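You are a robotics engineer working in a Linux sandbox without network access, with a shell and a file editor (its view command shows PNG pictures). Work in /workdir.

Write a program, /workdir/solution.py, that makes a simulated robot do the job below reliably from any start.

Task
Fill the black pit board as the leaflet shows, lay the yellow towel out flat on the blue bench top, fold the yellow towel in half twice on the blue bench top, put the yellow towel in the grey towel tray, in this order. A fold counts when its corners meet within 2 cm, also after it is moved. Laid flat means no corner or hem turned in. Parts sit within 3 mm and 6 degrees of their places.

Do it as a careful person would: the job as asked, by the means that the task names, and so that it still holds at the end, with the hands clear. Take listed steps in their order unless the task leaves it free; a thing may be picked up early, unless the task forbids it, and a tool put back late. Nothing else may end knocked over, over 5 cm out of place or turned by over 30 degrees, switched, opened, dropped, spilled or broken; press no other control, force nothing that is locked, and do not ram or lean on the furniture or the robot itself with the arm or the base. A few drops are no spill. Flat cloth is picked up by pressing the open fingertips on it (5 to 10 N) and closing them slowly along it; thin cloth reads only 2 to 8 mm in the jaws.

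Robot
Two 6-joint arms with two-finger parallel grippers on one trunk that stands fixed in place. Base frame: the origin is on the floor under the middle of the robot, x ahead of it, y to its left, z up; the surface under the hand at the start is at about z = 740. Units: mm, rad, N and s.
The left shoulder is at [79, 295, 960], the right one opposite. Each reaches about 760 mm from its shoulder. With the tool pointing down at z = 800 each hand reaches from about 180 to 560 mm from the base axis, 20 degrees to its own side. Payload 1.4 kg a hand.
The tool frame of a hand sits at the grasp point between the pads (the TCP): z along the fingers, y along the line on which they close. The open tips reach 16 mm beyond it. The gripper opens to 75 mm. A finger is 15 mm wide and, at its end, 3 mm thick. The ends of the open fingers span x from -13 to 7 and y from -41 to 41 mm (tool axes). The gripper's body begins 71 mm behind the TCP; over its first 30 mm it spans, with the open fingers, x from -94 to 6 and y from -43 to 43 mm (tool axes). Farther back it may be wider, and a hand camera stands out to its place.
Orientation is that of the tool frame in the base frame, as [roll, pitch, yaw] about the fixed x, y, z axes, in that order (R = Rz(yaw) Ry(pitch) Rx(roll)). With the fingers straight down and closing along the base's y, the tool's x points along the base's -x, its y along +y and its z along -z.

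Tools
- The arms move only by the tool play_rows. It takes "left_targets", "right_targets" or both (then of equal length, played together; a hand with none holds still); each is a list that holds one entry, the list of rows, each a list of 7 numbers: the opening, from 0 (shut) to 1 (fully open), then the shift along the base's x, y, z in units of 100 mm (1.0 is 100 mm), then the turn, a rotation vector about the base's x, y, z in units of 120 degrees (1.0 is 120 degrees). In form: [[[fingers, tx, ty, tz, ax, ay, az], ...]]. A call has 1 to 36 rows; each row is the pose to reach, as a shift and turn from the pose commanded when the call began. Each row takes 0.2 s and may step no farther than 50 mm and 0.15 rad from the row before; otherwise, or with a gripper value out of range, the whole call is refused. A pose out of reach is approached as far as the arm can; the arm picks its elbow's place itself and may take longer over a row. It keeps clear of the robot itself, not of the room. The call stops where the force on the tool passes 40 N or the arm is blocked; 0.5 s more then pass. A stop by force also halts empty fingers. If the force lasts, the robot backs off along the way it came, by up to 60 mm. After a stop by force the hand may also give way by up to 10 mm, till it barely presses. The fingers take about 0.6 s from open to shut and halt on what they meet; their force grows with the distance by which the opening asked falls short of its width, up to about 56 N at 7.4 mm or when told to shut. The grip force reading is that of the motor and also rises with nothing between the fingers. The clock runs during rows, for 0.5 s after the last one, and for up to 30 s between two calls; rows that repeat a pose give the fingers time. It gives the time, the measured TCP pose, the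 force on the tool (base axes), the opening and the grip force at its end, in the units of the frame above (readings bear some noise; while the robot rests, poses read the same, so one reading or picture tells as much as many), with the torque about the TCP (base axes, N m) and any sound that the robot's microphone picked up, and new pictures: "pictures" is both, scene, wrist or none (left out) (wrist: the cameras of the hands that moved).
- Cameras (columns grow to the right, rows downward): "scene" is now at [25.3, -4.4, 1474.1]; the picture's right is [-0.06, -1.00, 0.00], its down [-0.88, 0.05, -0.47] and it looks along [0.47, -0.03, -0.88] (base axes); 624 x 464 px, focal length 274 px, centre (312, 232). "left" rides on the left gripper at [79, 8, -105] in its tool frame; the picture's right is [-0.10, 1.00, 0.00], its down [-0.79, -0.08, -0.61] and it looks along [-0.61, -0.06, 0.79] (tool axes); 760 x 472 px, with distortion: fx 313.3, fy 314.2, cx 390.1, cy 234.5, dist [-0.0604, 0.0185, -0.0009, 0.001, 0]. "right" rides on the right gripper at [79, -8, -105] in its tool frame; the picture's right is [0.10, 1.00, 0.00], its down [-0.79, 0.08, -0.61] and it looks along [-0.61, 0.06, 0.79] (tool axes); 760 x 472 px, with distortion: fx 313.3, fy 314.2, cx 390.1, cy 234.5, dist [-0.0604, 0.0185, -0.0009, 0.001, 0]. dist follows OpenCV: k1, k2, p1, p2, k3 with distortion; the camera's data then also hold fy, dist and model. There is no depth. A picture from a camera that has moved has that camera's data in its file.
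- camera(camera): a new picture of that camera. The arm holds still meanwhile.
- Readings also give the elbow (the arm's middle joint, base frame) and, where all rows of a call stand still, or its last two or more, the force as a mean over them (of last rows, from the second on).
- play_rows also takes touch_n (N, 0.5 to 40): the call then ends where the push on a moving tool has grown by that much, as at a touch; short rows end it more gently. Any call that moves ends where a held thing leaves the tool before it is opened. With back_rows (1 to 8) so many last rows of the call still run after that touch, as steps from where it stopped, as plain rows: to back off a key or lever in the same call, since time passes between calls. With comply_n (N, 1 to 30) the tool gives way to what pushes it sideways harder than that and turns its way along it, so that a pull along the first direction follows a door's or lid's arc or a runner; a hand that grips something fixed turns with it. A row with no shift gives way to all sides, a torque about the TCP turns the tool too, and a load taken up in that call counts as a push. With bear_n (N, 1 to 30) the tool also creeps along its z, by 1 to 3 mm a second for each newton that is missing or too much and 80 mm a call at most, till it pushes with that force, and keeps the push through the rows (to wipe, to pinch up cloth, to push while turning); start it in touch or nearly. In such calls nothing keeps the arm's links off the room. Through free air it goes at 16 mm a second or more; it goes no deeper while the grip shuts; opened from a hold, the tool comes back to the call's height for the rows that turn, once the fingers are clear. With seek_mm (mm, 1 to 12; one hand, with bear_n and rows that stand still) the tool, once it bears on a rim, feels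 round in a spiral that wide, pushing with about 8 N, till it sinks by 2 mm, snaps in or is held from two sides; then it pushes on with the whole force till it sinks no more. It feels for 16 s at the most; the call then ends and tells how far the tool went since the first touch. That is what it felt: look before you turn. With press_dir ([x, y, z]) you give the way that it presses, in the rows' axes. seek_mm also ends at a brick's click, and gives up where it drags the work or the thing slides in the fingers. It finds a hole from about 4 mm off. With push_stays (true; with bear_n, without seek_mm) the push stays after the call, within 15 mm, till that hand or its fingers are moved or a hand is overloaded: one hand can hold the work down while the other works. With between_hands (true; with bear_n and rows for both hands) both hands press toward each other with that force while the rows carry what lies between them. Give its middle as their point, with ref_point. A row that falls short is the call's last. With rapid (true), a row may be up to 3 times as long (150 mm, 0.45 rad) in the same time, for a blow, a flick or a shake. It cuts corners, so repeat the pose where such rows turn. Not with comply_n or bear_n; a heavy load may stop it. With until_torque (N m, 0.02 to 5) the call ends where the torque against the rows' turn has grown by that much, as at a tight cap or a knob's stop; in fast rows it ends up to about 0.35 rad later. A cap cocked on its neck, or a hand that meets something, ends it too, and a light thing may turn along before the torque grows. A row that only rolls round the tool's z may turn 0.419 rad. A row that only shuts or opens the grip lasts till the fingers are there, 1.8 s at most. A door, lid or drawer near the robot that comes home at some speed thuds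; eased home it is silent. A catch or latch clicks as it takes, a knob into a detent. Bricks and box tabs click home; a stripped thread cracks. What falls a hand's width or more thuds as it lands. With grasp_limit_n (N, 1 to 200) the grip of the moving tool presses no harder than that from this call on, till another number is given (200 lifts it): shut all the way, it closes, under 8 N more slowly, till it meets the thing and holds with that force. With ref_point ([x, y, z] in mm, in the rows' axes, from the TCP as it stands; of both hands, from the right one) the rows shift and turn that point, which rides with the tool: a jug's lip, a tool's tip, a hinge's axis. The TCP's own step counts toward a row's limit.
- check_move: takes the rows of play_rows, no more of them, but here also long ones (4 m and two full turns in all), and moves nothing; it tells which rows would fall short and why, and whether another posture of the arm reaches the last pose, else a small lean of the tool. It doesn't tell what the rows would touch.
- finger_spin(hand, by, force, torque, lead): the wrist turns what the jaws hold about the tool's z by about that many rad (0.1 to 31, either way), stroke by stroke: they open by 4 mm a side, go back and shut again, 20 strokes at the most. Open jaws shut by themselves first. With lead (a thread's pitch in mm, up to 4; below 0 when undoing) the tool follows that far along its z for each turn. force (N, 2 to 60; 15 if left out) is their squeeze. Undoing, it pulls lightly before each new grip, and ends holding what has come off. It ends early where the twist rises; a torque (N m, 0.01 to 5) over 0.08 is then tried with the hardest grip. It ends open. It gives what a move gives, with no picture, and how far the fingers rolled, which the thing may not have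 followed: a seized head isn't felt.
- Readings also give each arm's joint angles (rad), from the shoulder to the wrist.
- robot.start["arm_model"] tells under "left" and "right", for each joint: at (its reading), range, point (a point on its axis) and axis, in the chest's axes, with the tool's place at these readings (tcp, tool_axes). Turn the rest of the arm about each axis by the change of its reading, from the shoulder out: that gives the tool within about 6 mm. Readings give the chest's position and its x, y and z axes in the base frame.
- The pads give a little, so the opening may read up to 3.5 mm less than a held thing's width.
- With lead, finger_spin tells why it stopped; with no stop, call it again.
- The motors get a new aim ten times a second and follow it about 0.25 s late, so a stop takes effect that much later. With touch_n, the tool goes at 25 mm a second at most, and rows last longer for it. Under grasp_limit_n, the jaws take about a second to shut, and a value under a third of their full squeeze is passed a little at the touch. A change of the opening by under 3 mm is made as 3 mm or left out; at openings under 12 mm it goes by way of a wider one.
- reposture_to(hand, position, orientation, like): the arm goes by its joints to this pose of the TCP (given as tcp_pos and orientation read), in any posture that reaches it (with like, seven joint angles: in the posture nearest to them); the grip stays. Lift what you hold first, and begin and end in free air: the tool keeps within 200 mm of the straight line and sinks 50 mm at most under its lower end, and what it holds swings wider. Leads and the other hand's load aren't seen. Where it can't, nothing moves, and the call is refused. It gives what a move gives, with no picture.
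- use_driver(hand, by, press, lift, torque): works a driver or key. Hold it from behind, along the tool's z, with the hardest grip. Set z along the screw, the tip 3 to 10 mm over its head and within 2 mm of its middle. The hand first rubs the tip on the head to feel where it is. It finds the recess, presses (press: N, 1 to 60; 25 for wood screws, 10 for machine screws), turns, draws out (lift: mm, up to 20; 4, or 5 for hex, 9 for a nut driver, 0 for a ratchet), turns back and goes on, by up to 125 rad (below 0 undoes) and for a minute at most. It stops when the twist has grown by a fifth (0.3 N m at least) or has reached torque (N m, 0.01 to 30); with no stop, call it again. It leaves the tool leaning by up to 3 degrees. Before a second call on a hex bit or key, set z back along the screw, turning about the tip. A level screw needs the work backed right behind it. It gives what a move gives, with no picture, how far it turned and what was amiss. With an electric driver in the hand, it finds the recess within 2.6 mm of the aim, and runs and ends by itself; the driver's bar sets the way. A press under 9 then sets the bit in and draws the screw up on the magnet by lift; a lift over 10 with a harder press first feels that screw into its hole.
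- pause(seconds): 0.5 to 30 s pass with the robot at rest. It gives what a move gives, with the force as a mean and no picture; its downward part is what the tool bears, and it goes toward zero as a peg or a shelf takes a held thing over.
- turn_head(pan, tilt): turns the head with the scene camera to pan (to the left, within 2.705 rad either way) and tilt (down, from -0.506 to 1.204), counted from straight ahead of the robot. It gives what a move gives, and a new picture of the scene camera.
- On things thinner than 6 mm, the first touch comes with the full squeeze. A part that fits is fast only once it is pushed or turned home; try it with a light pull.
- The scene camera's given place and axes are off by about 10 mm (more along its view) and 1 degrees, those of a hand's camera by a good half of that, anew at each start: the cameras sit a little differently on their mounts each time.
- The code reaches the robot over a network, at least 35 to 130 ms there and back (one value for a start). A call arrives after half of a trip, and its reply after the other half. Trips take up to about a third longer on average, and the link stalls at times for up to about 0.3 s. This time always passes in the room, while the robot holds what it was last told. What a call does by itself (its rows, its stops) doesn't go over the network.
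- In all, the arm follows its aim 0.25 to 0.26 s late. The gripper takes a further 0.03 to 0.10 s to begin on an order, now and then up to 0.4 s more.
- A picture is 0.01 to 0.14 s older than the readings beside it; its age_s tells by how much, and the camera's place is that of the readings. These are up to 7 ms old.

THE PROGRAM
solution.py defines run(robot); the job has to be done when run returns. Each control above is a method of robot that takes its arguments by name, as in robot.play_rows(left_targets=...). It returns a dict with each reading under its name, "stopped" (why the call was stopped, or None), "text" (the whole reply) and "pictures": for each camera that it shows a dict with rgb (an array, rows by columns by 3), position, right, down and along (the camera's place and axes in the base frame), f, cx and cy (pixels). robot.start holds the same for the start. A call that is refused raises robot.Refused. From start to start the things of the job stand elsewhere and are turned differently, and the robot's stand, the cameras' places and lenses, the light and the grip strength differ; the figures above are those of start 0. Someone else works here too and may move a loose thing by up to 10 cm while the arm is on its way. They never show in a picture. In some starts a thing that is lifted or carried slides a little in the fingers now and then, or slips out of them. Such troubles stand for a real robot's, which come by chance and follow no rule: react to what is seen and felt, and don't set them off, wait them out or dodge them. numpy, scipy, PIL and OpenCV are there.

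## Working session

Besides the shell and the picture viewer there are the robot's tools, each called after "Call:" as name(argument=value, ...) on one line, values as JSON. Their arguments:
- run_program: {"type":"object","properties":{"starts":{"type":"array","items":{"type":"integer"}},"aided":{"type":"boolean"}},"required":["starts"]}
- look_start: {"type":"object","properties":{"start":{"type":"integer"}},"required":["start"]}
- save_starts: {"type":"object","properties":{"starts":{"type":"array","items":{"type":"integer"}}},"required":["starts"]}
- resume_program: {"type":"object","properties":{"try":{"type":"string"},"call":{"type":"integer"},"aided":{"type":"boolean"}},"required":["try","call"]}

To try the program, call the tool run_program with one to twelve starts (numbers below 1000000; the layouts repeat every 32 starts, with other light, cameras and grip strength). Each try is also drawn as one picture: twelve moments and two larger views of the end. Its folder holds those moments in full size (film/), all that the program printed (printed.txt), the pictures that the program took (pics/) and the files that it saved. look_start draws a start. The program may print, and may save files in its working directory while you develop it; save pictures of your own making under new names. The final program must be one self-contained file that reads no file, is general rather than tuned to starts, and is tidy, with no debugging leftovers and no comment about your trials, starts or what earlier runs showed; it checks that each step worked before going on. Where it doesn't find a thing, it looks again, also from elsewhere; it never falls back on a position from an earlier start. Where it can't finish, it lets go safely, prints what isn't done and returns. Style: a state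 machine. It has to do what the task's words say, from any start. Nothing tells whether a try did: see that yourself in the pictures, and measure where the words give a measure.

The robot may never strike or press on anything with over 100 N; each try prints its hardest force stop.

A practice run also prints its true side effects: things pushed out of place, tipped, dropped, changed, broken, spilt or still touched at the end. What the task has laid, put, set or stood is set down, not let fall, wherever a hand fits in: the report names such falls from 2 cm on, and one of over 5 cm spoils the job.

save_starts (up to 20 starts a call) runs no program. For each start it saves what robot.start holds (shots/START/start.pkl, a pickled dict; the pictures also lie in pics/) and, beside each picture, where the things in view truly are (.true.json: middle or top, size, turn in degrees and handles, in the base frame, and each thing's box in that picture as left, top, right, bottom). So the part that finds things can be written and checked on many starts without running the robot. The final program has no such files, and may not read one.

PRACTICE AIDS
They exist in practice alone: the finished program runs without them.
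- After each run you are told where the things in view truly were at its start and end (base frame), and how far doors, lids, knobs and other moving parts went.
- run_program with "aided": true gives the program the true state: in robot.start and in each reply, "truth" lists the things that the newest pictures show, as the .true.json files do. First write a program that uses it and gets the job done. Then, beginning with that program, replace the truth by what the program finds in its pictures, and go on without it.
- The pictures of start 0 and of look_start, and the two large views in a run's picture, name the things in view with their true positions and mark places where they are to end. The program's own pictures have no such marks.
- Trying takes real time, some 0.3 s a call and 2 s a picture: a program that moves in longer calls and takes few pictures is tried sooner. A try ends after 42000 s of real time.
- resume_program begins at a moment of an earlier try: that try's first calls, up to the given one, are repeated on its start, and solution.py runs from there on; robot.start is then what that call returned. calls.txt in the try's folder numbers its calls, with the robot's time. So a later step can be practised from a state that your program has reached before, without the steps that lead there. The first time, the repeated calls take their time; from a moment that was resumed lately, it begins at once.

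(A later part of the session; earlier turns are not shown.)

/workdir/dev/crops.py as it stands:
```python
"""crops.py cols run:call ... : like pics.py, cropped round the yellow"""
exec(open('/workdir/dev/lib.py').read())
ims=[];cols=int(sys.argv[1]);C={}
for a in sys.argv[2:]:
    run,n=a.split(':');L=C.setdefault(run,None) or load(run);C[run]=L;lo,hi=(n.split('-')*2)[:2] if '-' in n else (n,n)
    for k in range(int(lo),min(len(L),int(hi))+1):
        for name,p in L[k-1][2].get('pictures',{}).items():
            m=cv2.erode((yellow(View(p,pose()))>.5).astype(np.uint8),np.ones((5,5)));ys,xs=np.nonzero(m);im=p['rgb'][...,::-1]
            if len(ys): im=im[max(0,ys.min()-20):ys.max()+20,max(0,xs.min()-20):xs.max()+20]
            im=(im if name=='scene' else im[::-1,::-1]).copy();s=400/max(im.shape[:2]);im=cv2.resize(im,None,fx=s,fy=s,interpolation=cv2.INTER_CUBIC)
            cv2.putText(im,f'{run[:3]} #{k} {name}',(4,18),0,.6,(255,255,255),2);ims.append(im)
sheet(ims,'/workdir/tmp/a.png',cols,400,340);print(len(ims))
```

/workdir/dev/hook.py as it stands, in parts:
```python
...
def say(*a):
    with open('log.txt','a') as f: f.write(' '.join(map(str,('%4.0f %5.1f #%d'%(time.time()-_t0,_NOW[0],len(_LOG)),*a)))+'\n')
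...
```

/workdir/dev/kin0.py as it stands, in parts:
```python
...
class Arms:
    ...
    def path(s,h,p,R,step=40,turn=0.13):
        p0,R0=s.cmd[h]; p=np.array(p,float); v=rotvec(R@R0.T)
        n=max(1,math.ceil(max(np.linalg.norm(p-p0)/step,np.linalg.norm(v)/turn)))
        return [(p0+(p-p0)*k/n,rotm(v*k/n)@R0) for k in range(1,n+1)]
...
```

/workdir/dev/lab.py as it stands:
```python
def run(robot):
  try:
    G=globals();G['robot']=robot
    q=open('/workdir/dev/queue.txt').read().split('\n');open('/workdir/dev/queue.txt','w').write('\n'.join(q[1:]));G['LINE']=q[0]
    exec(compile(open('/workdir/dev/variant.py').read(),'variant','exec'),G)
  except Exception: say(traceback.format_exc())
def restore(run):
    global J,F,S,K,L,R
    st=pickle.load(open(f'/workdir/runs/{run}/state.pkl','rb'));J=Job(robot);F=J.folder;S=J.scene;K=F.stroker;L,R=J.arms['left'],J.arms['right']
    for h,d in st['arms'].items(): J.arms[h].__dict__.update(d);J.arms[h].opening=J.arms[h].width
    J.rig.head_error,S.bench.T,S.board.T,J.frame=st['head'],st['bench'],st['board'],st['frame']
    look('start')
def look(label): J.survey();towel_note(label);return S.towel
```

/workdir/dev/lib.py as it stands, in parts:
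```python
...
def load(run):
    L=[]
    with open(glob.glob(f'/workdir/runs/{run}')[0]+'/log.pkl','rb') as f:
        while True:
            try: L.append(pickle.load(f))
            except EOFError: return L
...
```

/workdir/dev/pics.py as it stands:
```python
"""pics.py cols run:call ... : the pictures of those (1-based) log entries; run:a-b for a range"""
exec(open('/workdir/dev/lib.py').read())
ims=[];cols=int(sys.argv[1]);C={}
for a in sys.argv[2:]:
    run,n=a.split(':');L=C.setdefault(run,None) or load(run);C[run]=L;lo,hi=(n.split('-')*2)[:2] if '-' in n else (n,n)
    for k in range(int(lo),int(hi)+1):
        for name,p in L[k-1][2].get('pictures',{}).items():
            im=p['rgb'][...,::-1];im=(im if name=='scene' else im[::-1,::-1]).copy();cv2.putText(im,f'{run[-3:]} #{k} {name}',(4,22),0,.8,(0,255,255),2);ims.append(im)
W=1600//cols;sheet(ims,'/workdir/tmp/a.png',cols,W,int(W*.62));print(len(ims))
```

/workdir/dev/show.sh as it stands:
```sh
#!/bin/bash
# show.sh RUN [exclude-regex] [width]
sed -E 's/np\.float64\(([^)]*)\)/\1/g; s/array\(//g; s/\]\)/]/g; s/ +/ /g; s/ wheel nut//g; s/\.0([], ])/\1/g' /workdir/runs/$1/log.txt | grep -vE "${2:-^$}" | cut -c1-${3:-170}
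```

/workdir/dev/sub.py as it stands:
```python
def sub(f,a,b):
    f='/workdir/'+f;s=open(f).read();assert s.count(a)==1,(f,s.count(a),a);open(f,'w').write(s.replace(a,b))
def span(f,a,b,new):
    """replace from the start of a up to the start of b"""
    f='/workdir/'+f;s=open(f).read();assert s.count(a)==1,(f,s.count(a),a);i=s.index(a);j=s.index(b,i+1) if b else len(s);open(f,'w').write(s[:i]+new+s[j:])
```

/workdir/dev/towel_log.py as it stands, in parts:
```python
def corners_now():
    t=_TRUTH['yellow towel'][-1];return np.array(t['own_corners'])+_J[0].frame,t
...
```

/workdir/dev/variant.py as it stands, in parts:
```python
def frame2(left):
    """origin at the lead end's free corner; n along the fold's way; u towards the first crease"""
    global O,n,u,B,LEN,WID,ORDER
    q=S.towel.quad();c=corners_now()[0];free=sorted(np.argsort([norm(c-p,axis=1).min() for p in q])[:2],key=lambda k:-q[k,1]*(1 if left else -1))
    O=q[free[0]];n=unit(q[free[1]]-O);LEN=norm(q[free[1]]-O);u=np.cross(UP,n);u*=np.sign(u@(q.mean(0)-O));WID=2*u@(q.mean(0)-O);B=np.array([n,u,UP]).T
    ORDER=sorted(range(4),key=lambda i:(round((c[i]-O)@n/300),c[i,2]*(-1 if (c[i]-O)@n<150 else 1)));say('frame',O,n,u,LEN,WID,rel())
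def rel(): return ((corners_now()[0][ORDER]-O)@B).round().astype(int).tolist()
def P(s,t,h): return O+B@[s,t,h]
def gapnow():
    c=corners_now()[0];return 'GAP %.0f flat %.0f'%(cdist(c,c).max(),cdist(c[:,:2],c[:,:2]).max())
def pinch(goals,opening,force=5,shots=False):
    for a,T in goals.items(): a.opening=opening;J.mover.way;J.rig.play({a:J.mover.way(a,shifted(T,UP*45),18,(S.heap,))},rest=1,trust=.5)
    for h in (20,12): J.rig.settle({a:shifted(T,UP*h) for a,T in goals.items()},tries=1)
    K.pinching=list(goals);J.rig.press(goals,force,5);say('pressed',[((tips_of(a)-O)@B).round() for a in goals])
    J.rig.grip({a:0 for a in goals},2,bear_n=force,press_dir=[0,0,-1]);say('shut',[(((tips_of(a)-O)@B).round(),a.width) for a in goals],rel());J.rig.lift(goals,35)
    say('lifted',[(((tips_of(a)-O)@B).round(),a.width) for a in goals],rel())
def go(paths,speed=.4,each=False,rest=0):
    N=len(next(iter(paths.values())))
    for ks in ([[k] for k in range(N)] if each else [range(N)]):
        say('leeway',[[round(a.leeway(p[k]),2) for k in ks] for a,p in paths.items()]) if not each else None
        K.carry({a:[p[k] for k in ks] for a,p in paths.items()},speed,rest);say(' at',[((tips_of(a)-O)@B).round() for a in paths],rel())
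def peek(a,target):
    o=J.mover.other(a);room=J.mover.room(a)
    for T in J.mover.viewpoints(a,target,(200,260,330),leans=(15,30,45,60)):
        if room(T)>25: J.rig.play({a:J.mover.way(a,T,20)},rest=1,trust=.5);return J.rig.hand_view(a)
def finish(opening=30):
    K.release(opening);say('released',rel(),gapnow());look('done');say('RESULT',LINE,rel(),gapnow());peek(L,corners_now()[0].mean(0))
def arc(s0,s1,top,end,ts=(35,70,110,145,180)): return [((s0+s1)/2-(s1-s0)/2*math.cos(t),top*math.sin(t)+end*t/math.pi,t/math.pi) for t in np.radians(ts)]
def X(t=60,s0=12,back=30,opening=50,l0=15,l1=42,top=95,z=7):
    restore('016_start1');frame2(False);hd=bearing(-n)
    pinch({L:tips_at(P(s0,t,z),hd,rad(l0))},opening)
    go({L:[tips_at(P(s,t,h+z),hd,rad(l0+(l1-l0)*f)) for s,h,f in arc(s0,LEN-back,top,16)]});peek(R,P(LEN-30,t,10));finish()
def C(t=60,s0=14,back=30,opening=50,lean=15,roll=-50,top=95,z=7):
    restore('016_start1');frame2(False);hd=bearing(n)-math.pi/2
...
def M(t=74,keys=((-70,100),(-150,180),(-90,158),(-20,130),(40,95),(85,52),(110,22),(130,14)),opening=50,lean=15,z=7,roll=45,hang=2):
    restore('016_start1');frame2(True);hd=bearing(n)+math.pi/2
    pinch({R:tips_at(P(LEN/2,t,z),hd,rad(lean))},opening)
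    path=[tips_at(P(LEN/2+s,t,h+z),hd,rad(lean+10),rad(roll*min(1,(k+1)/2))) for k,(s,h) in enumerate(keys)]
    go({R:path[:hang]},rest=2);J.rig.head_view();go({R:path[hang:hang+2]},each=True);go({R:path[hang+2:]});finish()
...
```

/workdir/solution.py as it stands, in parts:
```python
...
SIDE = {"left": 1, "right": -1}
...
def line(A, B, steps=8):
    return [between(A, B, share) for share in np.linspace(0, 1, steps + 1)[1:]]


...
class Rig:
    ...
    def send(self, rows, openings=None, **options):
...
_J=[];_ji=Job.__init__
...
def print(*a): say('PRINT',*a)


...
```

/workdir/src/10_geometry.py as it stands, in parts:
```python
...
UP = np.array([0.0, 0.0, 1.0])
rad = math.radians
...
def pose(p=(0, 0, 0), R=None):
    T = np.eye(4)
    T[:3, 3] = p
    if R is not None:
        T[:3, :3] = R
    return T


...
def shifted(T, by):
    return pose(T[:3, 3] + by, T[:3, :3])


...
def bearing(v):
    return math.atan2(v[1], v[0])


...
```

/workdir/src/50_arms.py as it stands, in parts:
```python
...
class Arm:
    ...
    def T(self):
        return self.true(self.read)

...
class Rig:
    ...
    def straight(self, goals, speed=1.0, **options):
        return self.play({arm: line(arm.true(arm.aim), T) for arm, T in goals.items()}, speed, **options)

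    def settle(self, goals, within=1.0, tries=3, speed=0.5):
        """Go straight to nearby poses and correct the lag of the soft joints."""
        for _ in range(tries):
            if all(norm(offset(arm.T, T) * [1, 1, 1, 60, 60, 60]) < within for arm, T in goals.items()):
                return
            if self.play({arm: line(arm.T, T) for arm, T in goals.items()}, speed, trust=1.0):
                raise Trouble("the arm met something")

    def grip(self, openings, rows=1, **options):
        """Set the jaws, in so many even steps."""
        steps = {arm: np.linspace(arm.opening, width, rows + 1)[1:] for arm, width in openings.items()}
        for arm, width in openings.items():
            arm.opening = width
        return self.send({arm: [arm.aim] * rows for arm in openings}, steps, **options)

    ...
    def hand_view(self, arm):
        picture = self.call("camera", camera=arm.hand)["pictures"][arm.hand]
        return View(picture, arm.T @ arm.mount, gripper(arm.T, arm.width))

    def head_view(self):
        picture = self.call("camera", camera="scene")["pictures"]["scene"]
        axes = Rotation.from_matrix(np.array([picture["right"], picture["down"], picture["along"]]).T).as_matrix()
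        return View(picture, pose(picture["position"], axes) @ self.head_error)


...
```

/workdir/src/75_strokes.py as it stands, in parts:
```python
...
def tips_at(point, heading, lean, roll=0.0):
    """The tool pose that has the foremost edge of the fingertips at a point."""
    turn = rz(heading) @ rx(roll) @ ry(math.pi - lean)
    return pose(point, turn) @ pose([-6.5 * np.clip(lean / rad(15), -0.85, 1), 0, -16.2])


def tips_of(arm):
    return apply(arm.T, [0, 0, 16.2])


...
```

View /workdir/tmp/a.png

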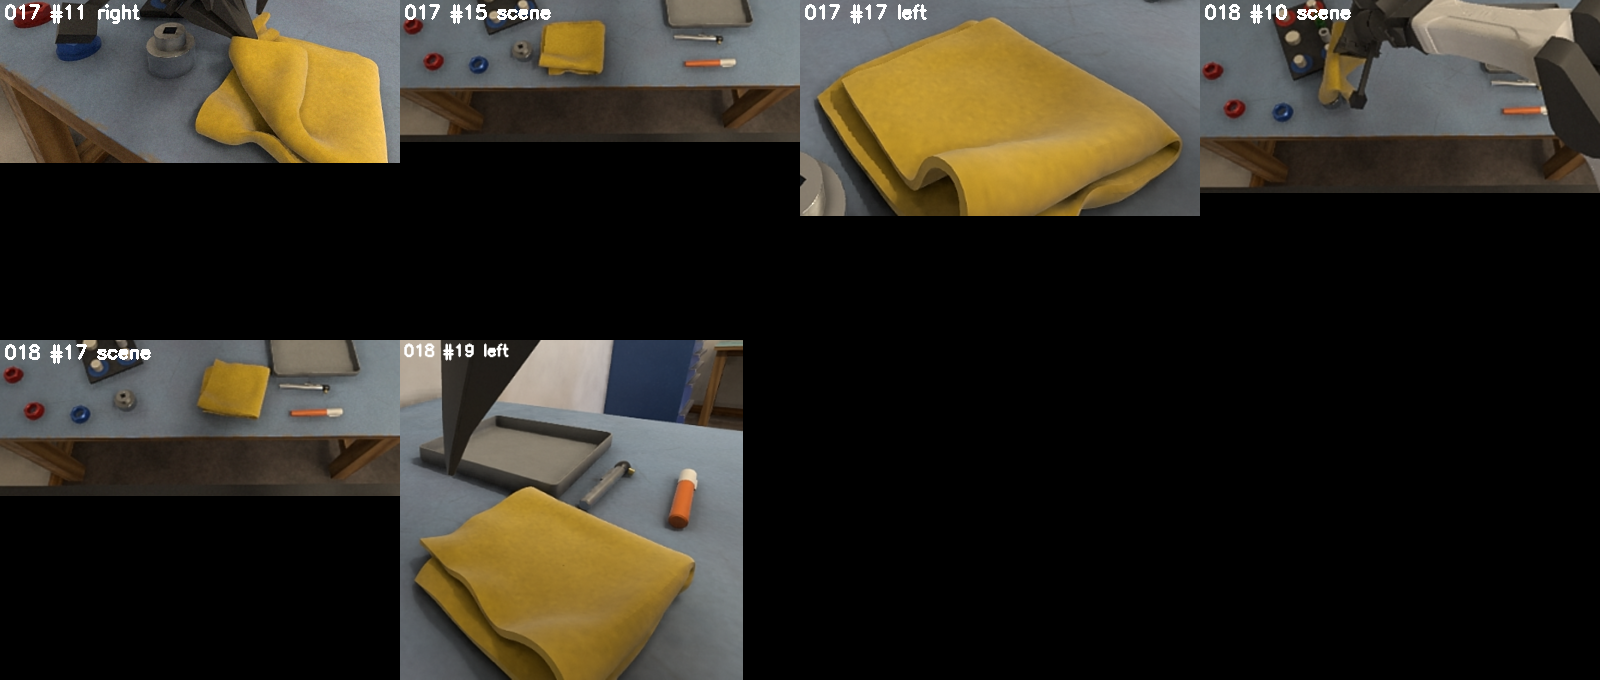

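```bash
cd /workdir; python - <<'E'
exec(open('dev/sub.py').read())
span('dev/variant.py','def C(','def M(','''def leave(arms,opening=26,back=45):
    J.rig.grip({a:opening for a in arms},2);say('opened',rel())
    J.rig.straight({a:shifted(a.T@pose([0,0,-back]),UP*5) for a in arms},.25);J.rig.straight({a:shifted(a.T,UP*40) for a in arms},.5);K.pinching=[]
    say('RESULT',LINE,rel(),gapnow());look('done');peek(L,corners_now()[0].mean(0))
def C(t=30,d=35,opening=44,lean=15,roll=-50,top=100,z=7,end=14,yaw=0):
    restore('016_start1');frame2(False);hd=bearing(n)-math.pi/2;c=np.array(rel());s0=c[0,0]+d-opening/2;t0=c[0,1]
    pinch({L:tips_at(P(s0,t0+t,z),hd,rad(lean))},opening)
    c=np.array(rel());s1=c[2:,0].mean()-d+7;dt=(tips_of(L)-O)@u*0+c[2:,1].mean()+t
    go({L:[tips_at(P(s,t0+t+(dt-t0-t)*f,h+z),hd,rad(lean),rad(roll*min(1,1.3*f))) for s,h,f in arc(s0,s1,top,end)]})
    J.rig.settle({L:tips_at(P(s1,dt,end+z),hd,rad(lean),rad(roll))},tries=1,speed=.3);say('aim',s1,dt,'at',((tips_of(L)-O)@B).round(),rel());J.rig.hand_view(L);J.rig.head_view();leave([L])
''')
E
printf 'C()\nX(t=25,s0=15,back=38,opening=44)\n' > dev/queue.txt
```

```text
(no output)
```

Call:
resume_program(try="016_start1", call=135, aided=true)

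```text
start 1: the program ran to its end; ended at 265 s after 7 calls; force stops 0; side effects: pk towel is still touched; picture: runs/020_start1/film.png
truly, at the start (base frame, mm): black pit board middle [580.0, 337.0, 763.0], turned -154.0 degrees; red wheel nut middle [366.0, 477.0, 750.0], turned 8.0 degrees; red wheel nut middle [472.0, 564.0, 750.0], turned -87.0 degrees; blue wheel nut middle [356.0, 359.0, 750.0], turned 19.0 degrees; blue wheel nut middle [420.0, 636.0, 750.0], turned 39.0 degrees; wheel nut socket middle [389.0, 247.0, 761.0], turned 28.0 degrees; orange paint marker middle [355.0, -227.0, 747.0], turned 2.0 degrees; green valve tool middle [347.0, -69.0, 746.0], turned 160.0 degrees; tyre pressure tester middle [425.0, -207.0, 747.0], turned -9.0 degrees; yellow towel middle [589.0, -4.0, 759.0], its own corners [[558.0, 65.0, 743.0], [474.0, -20.0, 743.0], [722.0, -113.0, 743.0], [623.0, 96.0, 744.0]], 38% lying open; tray top [567.0, -243.0, 744.0], turned -89.0 degrees; grey towel tray middle [567.0, -243.0, 752.0], turned -89.0 degrees
truly, at the end (base frame, mm): black pit board middle [580.0, 337.0, 763.0], turned -154.0 degrees; red wheel nut middle [366.0, 477.0, 750.0], turned 8.0 degrees; red wheel nut middle [472.0, 564.0, 750.0], turned -87.0 degrees; blue wheel nut middle [356.0, 359.0, 750.0], turned 19.0 degrees; blue wheel nut middle [420.0, 636.0, 750.0], turned 39.0 degrees; wheel nut socket middle [389.0, 247.0, 761.0], turned 28.0 degrees; orange paint marker middle [355.0, -227.0, 747.0], turned 2.0 degrees; green valve tool middle [599.0, 299.0, 800.0], turned 87.0 degrees; tyre pressure tester middle [425.0, -207.0, 747.0], turned -9.0 degrees; yellow towel middle [403.0, 30.0, 747.0], its own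 corners [[471.0, 179.0, 754.0], [464.0, 177.0, 743.0], [465.0, -88.0, 743.0], [473.0, -93.0, 754.0]], 49% lying open; blue bench top top [648.0, 80.0, 740.0], turned -90.0 degrees; tray top [567.0, -243.0, 744.0], turned -89.0 degrees; grey towel tray middle [567.0, -243.0, 752.0], turned -89.0 degrees
```

Call:
resume_program(try="016_start1", call=135, aided=true)

```text
start 1: the program ran to its end; ended at 258 s after 3 calls; force stops 0; side effects: none; picture: runs/021_start1/film.png
truly, at the start (base frame, mm): black pit board middle [580.0, 337.0, 763.0], turned -154.0 degrees; red wheel nut middle [366.0, 477.0, 750.0], turned 8.0 degrees; red wheel nut middle [472.0, 564.0, 750.0], turned -87.0 degrees; blue wheel nut middle [356.0, 359.0, 750.0], turned 19.0 degrees; blue wheel nut middle [420.0, 636.0, 750.0], turned 39.0 degrees; wheel nut socket middle [389.0, 247.0, 761.0], turned 28.0 degrees; orange paint marker middle [355.0, -227.0, 747.0], turned 2.0 degrees; green valve tool middle [347.0, -69.0, 746.0], turned 160.0 degrees; tyre pressure tester middle [425.0, -207.0, 747.0], turned -9.0 degrees; yellow towel middle [589.0, -4.0, 759.0], its own corners [[558.0, 65.0, 743.0], [474.0, -20.0, 743.0], [722.0, -113.0, 743.0], [623.0, 96.0, 744.0]], 38% lying open; tray top [567.0, -243.0, 744.0], turned -89.0 degrees; grey towel tray middle [567.0, -243.0, 752.0], turned -89.0 degrees
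truly, at the end (base frame, mm): black pit board middle [580.0, 337.0, 763.0], turned -154.0 degrees; red wheel nut middle [366.0, 477.0, 750.0], turned 8.0 degrees; red wheel nut middle [472.0, 564.0, 750.0], turned -87.0 degrees; blue wheel nut middle [356.0, 359.0, 750.0], turned 19.0 degrees; blue wheel nut middle [420.0, 636.0, 750.0], turned 39.0 degrees; orange paint marker middle [355.0, -227.0, 747.0], turned 2.0 degrees; tyre pressure tester middle [425.0, -207.0, 747.0], turned -9.0 degrees; yellow towel middle [399.0, 44.0, 747.0], its own corners [[465.0, 196.0, 753.0], [462.0, 187.0, 743.0], [465.0, -102.0, 743.0], [472.0, -100.0, 749.0]], 49% lying open; blue bench top top [648.0, 80.0, 740.0], turned -90.0 degrees; tray top [567.0, -243.0, 744.0], turned -89.0 degrees; grey towel tray middle [567.0, -243.0, 752.0], turned -89.0 degrees
```

```bash
cd /workdir; for r in $(ls runs | tail -2); do echo $r; dev/show.sh $r 'start|carry|leeway' 230; done; python dev/crops.py 4 020_start1:3-30 021_start1:3-30
```

```text
020_start1
 20 250.5 #2 frame [ 480.7 -101.9 740. ] [-0. 1. 0.] [-1. -0. 0.] 299.96806381606933 145.31832290771413 [[2, 8, 9], [1, 15, 3], [290, 13, 3], [299, 9, 13]]
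 69 262.4 #6 pressed [[15., 32., 9.]]
 117 265.4 #7 shut [([14., 31., 9.], 7.0)] [[9, 7, 14], [15, 15, 3], [280, 11, 3], [281, 4, 14]]
 117 265.4 #7 Traceback (most recent call last):
 File "solution.py", line 2289, in run
 exec(compile(open('/workdir/dev/variant.py').read(),'variant','exec'),G)
 ~~~~^^^^^^^^^^^^^^^^^^^^^^^^^^^^^^^^^^^^^^^^^^^^^^^^^^^^^^^^^^^^^^^^^^^^
 File "variant", line 48, in <module>
 File "<string>", line 1, in <module>
 File "variant", line 39, in C
 File "variant", line 15, in pinch
 File "solution.py", line 1098, in lift
 stopped = self.play({arm: [shifted(arm.true(arm.aim), UP * height)] for arm in arms}, 0.4)
 File "solution.py", line 1039, in play
 raise Trouble("a pose is out of reach")
<run_path>.Trouble: a pose is out of reach

021_start1
 18 250.4 #2 frame [ 480.7 -101.8 740. ] [-0. 1. 0.] [-1. -0. 0.] 299.86621378092303 145.3113499361417 [[2, 8, 9], [0, 15, 3], [289, 13, 3], [298, 9, 13]]
 41 258.2 #3 Traceback (most recent call last):
 File "solution.py", line 2289, in run
 exec(compile(open('/workdir/dev/variant.py').read(),'variant','exec'),G)
 ~~~~^^^^^^^^^^^^^^^^^^^^^^^^^^^^^^^^^^^^^^^^^^^^^^^^^^^^^^^^^^^^^^^^^^^^
 File "variant", line 48, in <module>
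 File "<string>", line 1, in <module>
 File "variant", line 31, in X
 File "variant", line 13, in pinch
 File "solution.py", line 1074, in settle
 if self.play({arm: line(arm.T, T) for arm, T in goals.items()}, speed, trust=1.0):
 ~~~~~~~~~^^^^^^^^^^^^^^^^^^^^^^^^^^^^^^^^^^^^^^^^^^^^^^^^^^^^^^^^^^^^^^^^^^^^^
 File "solution.py", line 1039, in play
 raise Trouble("a pose is out of reach")
<run_path>.Trouble: a pose is out of reach
Traceback (most recent call last):
  File "/workdir/dev/crops.py", line 12, in <module>
    sheet(ims,'/workdir/tmp/a.png',cols,400,340);print(len(ims))
    ~~~~~^^^^^^^^^^^^^^^^^^^^^^^^^^^^^^^^^^^^^^^
  File "<string>", line 22, in sheet
cv2.error: OpenCV(4.12.0) /io/opencv/modules/imgcodecs/src/loadsave.cpp:1146: error: (-215:Assertion failed) !_img.empty() in function 'imwrite'
```

View /workdir/tmp/a.png

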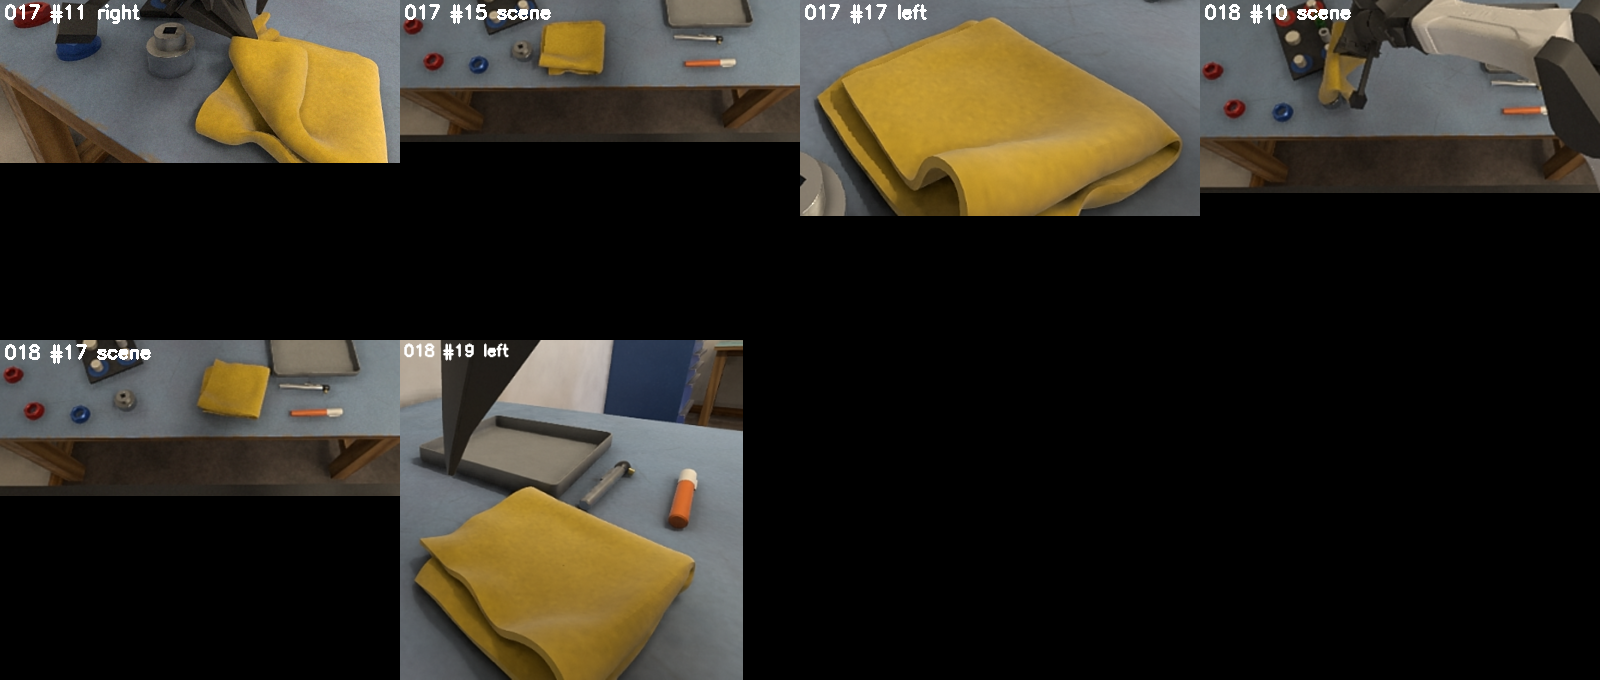

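```bash
cd /workdir; cat > dev/dry.py <<'E'
"""dry.py RUN CALL line... : runs the lab's variants against a robot that follows perfectly and shows the logged head picture"""
import sys,os,pickle,copy
run,call=sys.argv[1],int(sys.argv[2]);s=int(run.split('start')[1])
os.makedirs(f'/workdir/tmp/rp_start{s}',exist_ok=True);os.chdir(f'/workdir/tmp/rp_start{s}')
exec(open('/workdir/solution.py').read())
run=sys.argv[1];Fh=open(f'/workdir/runs/{run}/log.pkl','rb');LG=[pickle.load(Fh)[2] for _ in range(call+1)][-2:]
class Dry:
    class Refused(Exception): pass
    def __init__(s): s.start=LG[0];s.r=copy.deepcopy({k:v for k,v in LG[0].items() if k!='pictures'})
    def camera(s,camera): return dict(LG[1],pictures={camera:LG[1]['pictures']['scene']})
    def play_rows(s,**k):
        for h in SIDE:
            if h+'_targets' in k:
                w=np.array(k[h+'_targets'][0][-1]);s.r[h+'_tcp_pos']=np.array(s.r[h+'_tcp_pos'])+100*w[1:4];s.r[h+'_gripper_width']=max(7,75*w[0])
                s.r[h+'_orientation']=(Rotation.from_rotvec(w[4:]*rad(120))*Rotation.from_euler('xyz',s.r[h+'_orientation'])).as_euler('xyz')
        return dict(s.r,stopped=None)
import builtins
for LINE in sys.argv[3:]:
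    for f in ('log.pkl','log.txt'):
        if os.path.exists(f): os.remove(f)
    robot=Dry();_J.clear()
    try: exec(open('/workdir/dev/variant.py').read());builtins.print('OK',LINE,[l.split('leeway')[1].strip() for l in open('log.txt') if 'leeway' in l])
    except Exception: builtins.print('FAIL',LINE,traceback.format_exc()[-700:],open('log.txt').read()[-300:])
open('/workdir/dev/queue.txt','w').write('\n'.join(sys.argv[3:])+'\n')
E
python - <<'E'
exec(open('/workdir/dev/sub.py').read())
sub('dev/variant.py','def pinch(goals,opening,force=5,shots=False):','def pinch(goals,opening,force=5,shift=None):')
sub('dev/variant.py',"    J.rig.grip({a:0 for a in goals},2,bear_n=force,press_dir=[0,0,-1]);","""    if shift is not None:
        fs=np.linspace(0,1,7)[1:];J.rig.send({a:[shifted(a.aim,f*shift) for f in fs] for a in goals},{a:opening+fs*(8-opening) for a in goals},bear_n=force,press_dir=[0,0,-1])
        for a in goals: a.opening=8
        say('swept',[(((tips_of(a)-O)@B).round(),a.width) for a in goals],rel())
    J.rig.grip({a:0 for a in goals},2,bear_n=force,press_dir=[0,0,-1]);""")
sub('dev/variant.py','lean=15,roll=-50,top=100,z=7,end=14,yaw=0):','lean=30,roll=-50,top=100,z=7,end=14,anchor=0):')
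sub('dev/variant.py','pinch({L:tips_at(P(s0,t0+t,z),hd,rad(lean))},opening)','pinch({L:tips_at(P(s0,t0+t,z),hd,rad(lean))},opening,shift=n*(opening/2-4) if anchor else None)')
E
python dev/dry.py 016_start1 135 'C()' 'C(anchor=1)' 'X(t=25,s0=15,back=38,opening=44,l0=30)'
```

```text
OK C() ['[[np.float64(1.12), np.float64(1.17), np.float64(0.83), np.float64(0.7), np.float64(0.71)]]']
OK C(anchor=1) ['[[np.float64(1.12), np.float64(1.17), np.float64(0.83), np.float64(0.7), np.float64(0.71)]]']
OK X(t=25,s0=15,back=38,opening=44,l0=30) ['[[np.float64(0.87), np.float64(0.86), np.float64(0.87), np.float64(0.77), np.float64(0.69)]]']
```

Call:
resume_program(try="016_start1", call=135, aided=true)

```text
start 1: the program ran to its end; ended at 290 s after 19 calls; force stops 0; side effects: none; picture: runs/022_start1/film.png
truly, at the start (base frame, mm): black pit board middle [580.0, 337.0, 763.0], turned -154.0 degrees; red wheel nut middle [366.0, 477.0, 750.0], turned 8.0 degrees; red wheel nut middle [472.0, 564.0, 750.0], turned -87.0 degrees; blue wheel nut middle [356.0, 359.0, 750.0], turned 19.0 degrees; blue wheel nut middle [420.0, 636.0, 750.0], turned 39.0 degrees; wheel nut socket middle [389.0, 247.0, 761.0], turned 28.0 degrees; orange paint marker middle [355.0, -227.0, 747.0], turned 2.0 degrees; green valve tool middle [347.0, -69.0, 746.0], turned 160.0 degrees; tyre pressure tester middle [425.0, -207.0, 747.0], turned -9.0 degrees; yellow towel middle [589.0, -4.0, 759.0], its own corners [[558.0, 65.0, 743.0], [474.0, -20.0, 743.0], [722.0, -113.0, 743.0], [623.0, 96.0, 744.0]], 38% lying open; tray top [567.0, -243.0, 744.0], turned -89.0 degrees; grey towel tray middle [567.0, -243.0, 752.0], turned -89.0 degrees
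truly, at the end (base frame, mm): black pit board middle [580.0, 337.0, 763.0], turned -154.0 degrees; red wheel nut middle [366.0, 477.0, 750.0], turned 8.0 degrees; blue wheel nut middle [356.0, 359.0, 750.0], turned 19.0 degrees; blue wheel nut middle [420.0, 636.0, 750.0], turned 39.0 degrees; wheel nut socket middle [389.0, 248.0, 761.0], turned 28.0 degrees; orange paint marker middle [355.0, -227.0, 747.0], turned 2.0 degrees; green valve tool middle [599.0, 299.0, 800.0], turned 87.0 degrees; tyre pressure tester middle [425.0, -207.0, 747.0], turned -9.0 degrees; yellow towel middle [409.0, 98.0, 755.0], its own corners [[471.0, 179.0, 749.0], [465.0, 177.0, 743.0], [468.0, 155.0, 775.0], [467.0, 184.0, 763.0]], 25% lying open; blue bench top top [648.0, 80.0, 740.0], turned -90.0 degrees; tray top [567.0, -243.0, 744.0], turned -89.0 degrees
```

Call:
resume_program(try="016_start1", call=135, aided=true)

```text
start 1: the program ran to its end; ended at 290 s after 20 calls; force stops 0; side effects: none; picture: runs/023_start1/film.png
truly, at the start (base frame, mm): black pit board middle [580.0, 337.0, 763.0], turned -154.0 degrees; red wheel nut middle [366.0, 477.0, 750.0], turned 8.0 degrees; red wheel nut middle [472.0, 564.0, 750.0], turned -87.0 degrees; blue wheel nut middle [356.0, 359.0, 750.0], turned 19.0 degrees; blue wheel nut middle [420.0, 636.0, 750.0], turned 39.0 degrees; wheel nut socket middle [389.0, 247.0, 761.0], turned 28.0 degrees; orange paint marker middle [355.0, -227.0, 747.0], turned 2.0 degrees; green valve tool middle [347.0, -69.0, 746.0], turned 160.0 degrees; tyre pressure tester middle [425.0, -207.0, 747.0], turned -9.0 degrees; yellow towel middle [589.0, -4.0, 759.0], its own corners [[558.0, 65.0,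 743.0], [474.0, -20.0, 743.0], [722.0, -113.0, 743.0], [623.0, 96.0, 744.0]], 38% lying open; tray top [567.0, -243.0, 744.0], turned -89.0 degrees; grey towel tray middle [567.0, -243.0, 752.0], turned -89.0 degrees
truly, at the end (base frame, mm): black pit board middle [580.0, 337.0, 763.0], turned -154.0 degrees; red wheel nut middle [366.0, 477.0, 750.0], turned 8.0 degrees; red wheel nut middle [472.0, 564.0, 750.0], turned -87.0 degrees; blue wheel nut middle [356.0, 359.0, 750.0], turned 19.0 degrees; blue wheel nut middle [420.0, 636.0, 750.0], turned 39.0 degrees; wheel nut socket middle [388.0, 248.0, 761.0], turned 28.0 degrees; orange paint marker middle [355.0, -227.0, 747.0], turned 2.0 degrees; green valve tool middle [599.0, 299.0, 800.0], turned 87.0 degrees; tyre pressure tester middle [425.0, -207.0, 747.0], turned -9.0 degrees; yellow towel middle [407.0, 108.0, 755.0], its own corners [[471.0, 185.0, 750.0], [465.0, 182.0, 743.0], [463.0, 176.0, 768.0], [469.0, 192.0, 764.0]], 26% lying open; blue bench top top [648.0, 80.0, 740.0], turned -90.0 degrees; tray top [567.0, -243.0, 744.0], turned -89.0 degrees
```

Call:
resume_program(try="016_start1", call=135, aided=true)

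```text
start 1: the program ran to its end; ended at 287 s after 17 calls; force stops 0; side effects: none; picture: runs/024_start1/film.png
truly, at the start (base frame, mm): black pit board middle [580.0, 337.0, 763.0], turned -154.0 degrees; red wheel nut middle [366.0, 477.0, 750.0], turned 8.0 degrees; red wheel nut middle [472.0, 564.0, 750.0], turned -87.0 degrees; blue wheel nut middle [356.0, 359.0, 750.0], turned 19.0 degrees; blue wheel nut middle [420.0, 636.0, 750.0], turned 39.0 degrees; wheel nut socket middle [389.0, 247.0, 761.0], turned 28.0 degrees; orange paint marker middle [355.0, -227.0, 747.0], turned 2.0 degrees; green valve tool middle [347.0, -69.0, 746.0], turned 160.0 degrees; tyre pressure tester middle [425.0, -207.0, 747.0], turned -9.0 degrees; yellow towel middle [589.0, -4.0, 759.0], its own corners [[558.0, 65.0, 743.0], [474.0, -20.0, 743.0], [722.0, -113.0, 743.0], [623.0, 96.0, 744.0]], 38% lying open; tray top [567.0, -243.0, 744.0], turned -89.0 degrees; grey towel tray middle [567.0, -243.0, 752.0], turned -89.0 degrees
truly, at the end (base frame, mm): black pit board middle [580.0, 337.0, 763.0], turned -154.0 degrees; red wheel nut middle [366.0, 477.0, 750.0], turned 8.0 degrees; red wheel nut middle [472.0, 564.0, 750.0], turned -87.0 degrees; blue wheel nut middle [356.0, 359.0, 750.0], turned 19.0 degrees; blue wheel nut middle [420.0, 636.0, 750.0], turned 39.0 degrees; wheel nut socket middle [389.0, 247.0, 761.0], turned 28.0 degrees; orange paint marker middle [355.0, -227.0, 747.0], turned 2.0 degrees; tyre pressure tester middle [425.0, -207.0, 747.0], turned -9.0 degrees; yellow towel middle [415.0, 84.0, 751.0], its own corners [[468.0, 191.0, 749.0], [464.0, 184.0, 743.0], [484.0, -95.0, 755.0], [477.0, 193.0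, 752.0]], 39% lying open; blue bench top top [648.0, 80.0, 740.0], turned -90.0 degrees; tray top [567.0, -243.0, 744.0], turned -89.0 degrees; leaflet middle [851.0, 331.0, 873.0], turned -87.0 degrees
```

```bash
cd /workdir; for r in $(ls runs | tail -3); do echo $r; dev/show.sh $r 'start|carry|leeway|frame' 230; done; python dev/crops.py 4 $(ls runs | tail -3 | sed 's/$/:3-40/')
```

```text
022_start1
 60 261.4 #6 pressed [[14., 31., 11.]]
 102 264.6 #7 shut [([13., 28., 10.], 7.0)] [[6, 6, 11], [12, 13, 3], [279, 10, 3], [281, 4, 14]]
 117 265.6 #8 lifted [([19., 33., 21.], 6.6)] [[13, 12, 21], [20, 18, 12], [279, 10, 3], [281, 4, 14]]
 181 270.6 #9 at [[252., 32., 30.]] [[244, 12, 33], [242, 16, 26], [279, 10, 3], [281, 4, 15]]
 191 271.3 #10 aim 252 37 at [253. 30. 26.] [[245, 10, 29], [242, 14, 22], [279, 10, 3], [281, 4, 14]]
 270 277.5 #13 opened [[269, 4, 40], [248, 7, 34], [278, 9, 3], [281, 3, 14]]
 290 280.3 #15 RESULT C() [[286, 8, 23], [257, 7, 35], [279, 10, 3], [281, 4, 9]] GAP 39 flat 29
 302 283.8 #17 done area 0.258 sides [154 153 142 154] flaw 11 | open 0.25 top 45 [[472, 179, 9], [466, 177, 3], [469, 155, 35], [468, 184, 23]]
023_start1
 53 261.2 #6 pressed [[14., 31., 10.]]
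 73 263 #7 swept [([21., 29., 10.], 9.4)] [[13, 8, 12], [18, 16, 3], [285, 10, 3], [287, 4, 13]]
 95 264.8 #8 shut [([22., 28., 9.], 7.8)] [[13, 7, 11], [19, 13, 3], [285, 10, 3], [287, 4, 13]]
 107 265.8 #9 lifted [([33., 36., 21.], 7.6)] [[26, 15, 20], [31, 22, 12], [285, 10, 3], [287, 4, 13]]
 164 270.7 #10 at [[261., 30., 29.]] [[252, 9, 34], [251, 14, 24], [286, 10, 3], [288, 4, 13]]
 177 271.5 #11 aim 258 37 at [259. 28. 26.] [[251, 7, 32], [251, 12, 22], [286, 10, 3], [288, 4, 13]]
 240 277.7 #14 opened [[275, 1, 40], [245, 12, 31], [285, 10, 3], [287, 4, 13]]
 261 280.5 #16 RESULT C(anchor=1) [[294, 6, 24], [279, 12, 28], [285, 10, 3], [287, 4, 10]] GAP 26 flat 17
 273 283.9 #18 done area 0.260 sides [157 152 143 153] flaw 9 | open 0.26 top 45 [[472, 185, 10], [466, 182, 3], [464, 176, 28], [470, 192, 24]]
024_start1
 47 260.9 #6 pressed [[ 8., 26., 10.]]
 79 263.6 #7 shut [([ 5., 24., 10.], 3.8)] [[0, 20, 14], [-8, 5, 4], [287, 11, 3], [292, 7, 12]]
 91 264.5 #8 lifted [([11., 30., 22.], 3.8)] [[6, 27, 25], [-4, 7, 6], [287, 11, 3], [293, 7, 13]]
 140 269.1 #9 at [[256., 22., 37.]] [[250, 19, 43], [7, -4, 15], [287, 11, 3], [293, 7, 12]]
 211 276.3 #13 released [[295, -2, 12], [7, -4, 15], [287, 11, 3], [293, 7, 9]] GAP 288 flat 288
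 226 280.2 #15 done area 0.386 sides [146 294 178 195] flaw 19 | open 0.39 top 36 [[469, 191, 9], [465, 184, 3], [485, -95, 15], [478, 193, 12]]
 226 280.2 #15 RESULT X(t=25,s0=15,back=38,opening=44,l0=30) [[295, -2, 12], [7, -4, 15], [287, 11, 3], [293, 7, 9]] GAP 288 flat 288
11
```

View /workdir/tmp/a.png

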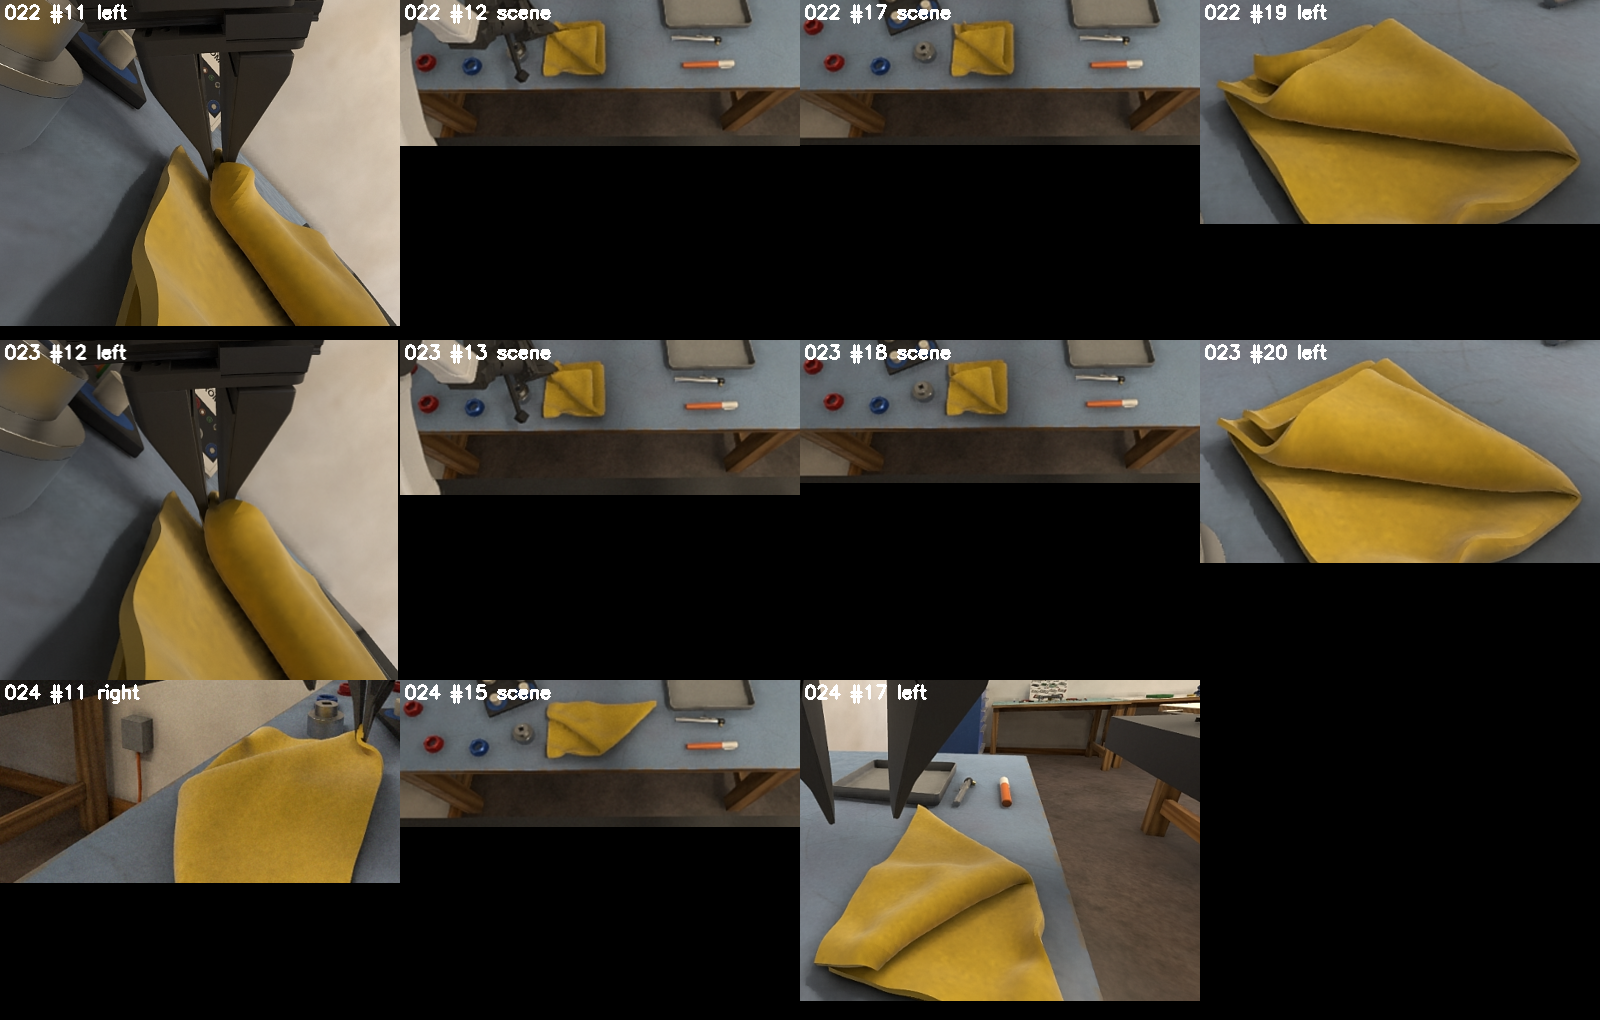

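```bash
cd /workdir; python - <<'E'
exec(open('/workdir/dev/sub.py').read())
sub('dev/variant.py',"J.rig.hand_view(L);J.rig.head_view();leave([L])","leave([L])")
sub('dev/variant.py',"peek(R,P(LEN-30,t,10));finish()\ndef leave","leave([L],36)\ndef leave")
E
python dev/dry.py 016_start1 135 'X(t=78,s0=18,back=48,opening=50,l0=22)' 'C(t=72,d=30,opening=40,lean=20)'
```

```text
OK X(t=78,s0=18,back=48,opening=50,l0=22) ['[[np.float64(0.88), np.float64(0.91), np.float64(0.96), np.float64(0.86), np.float64(0.76)]]']
OK C(t=72,d=30,opening=40,lean=20) ['[[np.float64(1.01), np.float64(1.18), np.float64(0.84), np.float64(0.72), np.float64(0.71)]]']
```

Call:
resume_program(try="016_start1", call=135, aided=true)

```text
start 1: the program ran to its end; ended at 297 s after 16 calls; force stops 0; side effects: none; picture: runs/025_start1/film.png
truly, at the start (base frame, mm): black pit board middle [580.0, 337.0, 763.0], turned -154.0 degrees; red wheel nut middle [366.0, 477.0, 750.0], turned 8.0 degrees; red wheel nut middle [472.0, 564.0, 750.0], turned -87.0 degrees; blue wheel nut middle [356.0, 359.0, 750.0], turned 19.0 degrees; blue wheel nut middle [420.0, 636.0, 750.0], turned 39.0 degrees; wheel nut socket middle [389.0, 247.0, 761.0], turned 28.0 degrees; orange paint marker middle [355.0, -227.0, 747.0], turned 2.0 degrees; green valve tool middle [347.0, -69.0, 746.0], turned 160.0 degrees; tyre pressure tester middle [425.0, -207.0, 747.0], turned -9.0 degrees; yellow towel middle [589.0, -4.0, 759.0], its own corners [[558.0, 65.0, 743.0], [474.0, -20.0, 743.0], [722.0, -113.0, 743.0], [623.0, 96.0, 744.0]], 38% lying open; tray top [567.0, -243.0, 744.0], turned -89.0 degrees; grey towel tray middle [567.0, -243.0, 752.0], turned -89.0 degrees
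truly, at the end (base frame, mm): black pit board middle [580.0, 337.0, 763.0], turned -154.0 degrees; red wheel nut middle [366.0, 477.0, 750.0], turned 8.0 degrees; blue wheel nut middle [356.0, 359.0, 750.0], turned 19.0 degrees; wheel nut socket middle [389.0, 247.0, 761.0], turned 28.0 degrees; orange paint marker middle [355.0, -227.0, 747.0], turned 2.0 degrees; green valve tool middle [599.0, 299.0, 800.0], turned 87.0 degrees; tyre pressure tester middle [425.0, -207.0, 747.0], turned -9.0 degrees; yellow towel middle [396.0, 128.0, 758.0], its own corners [[468.0, 191.0, 751.0], [463.0, 184.0, 743.0], [446.0, 119.0, 768.0], [461.0, 143.0, 772.0]], 22% lying open; blue bench top top [648.0, 80.0, 740.0], turned -90.0 degrees; tray top [567.0, -243.0, 744.0], turned -89.0 degrees
```

Call:
resume_program(try="016_start1", call=135, aided=true)

```text
start 1: the program ran to its end; ended at 294 s after 17 calls; force stops 0; side effects: none; picture: runs/026_start1/film.png
truly, at the start (base frame, mm): black pit board middle [580.0, 337.0, 763.0], turned -154.0 degrees; red wheel nut middle [366.0, 477.0, 750.0], turned 8.0 degrees; red wheel nut middle [472.0, 564.0, 750.0], turned -87.0 degrees; blue wheel nut middle [356.0, 359.0, 750.0], turned 19.0 degrees; blue wheel nut middle [420.0, 636.0, 750.0], turned 39.0 degrees; wheel nut socket middle [389.0, 247.0, 761.0], turned 28.0 degrees; orange paint marker middle [355.0, -227.0, 747.0], turned 2.0 degrees; green valve tool middle [347.0, -69.0, 746.0], turned 160.0 degrees; tyre pressure tester middle [425.0, -207.0, 747.0], turned -9.0 degrees; yellow towel middle [589.0, -4.0, 759.0], its own corners [[558.0, 65.0, 743.0], [474.0, -20.0, 743.0], [722.0, -113.0, 743.0], [623.0, 96.0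, 744.0]], 38% lying open; tray top [567.0, -243.0, 744.0], turned -89.0 degrees; grey towel tray middle [567.0, -243.0, 752.0], turned -89.0 degrees
truly, at the end (base frame, mm): black pit board middle [580.0, 337.0, 763.0], turned -154.0 degrees; red wheel nut middle [366.0, 477.0, 750.0], turned 8.0 degrees; blue wheel nut middle [356.0, 359.0, 750.0], turned 19.0 degrees; blue wheel nut middle [420.0, 636.0, 750.0], turned 39.0 degrees; wheel nut socket middle [389.0, 250.0, 761.0], turned 28.0 degrees; orange paint marker middle [355.0, -227.0, 747.0], turned 2.0 degrees; green valve tool middle [599.0, 299.0, 800.0], turned 87.0 degrees; tyre pressure tester middle [425.0, -207.0, 747.0], turned -9.0 degrees; yellow towel middle [398.0, 111.0, 753.0], its own corners [[468.0, 184.0, 749.0], [465.0, 177.0, 743.0], [461.0, 174.0, 762.0], [467.0, 190.0, 755.0]], 27% lying open; blue bench top top [648.0, 80.0, 740.0], turned -90.0 degrees; tray top [567.0, -243.0, 744.0], turned -89.0 degrees
```

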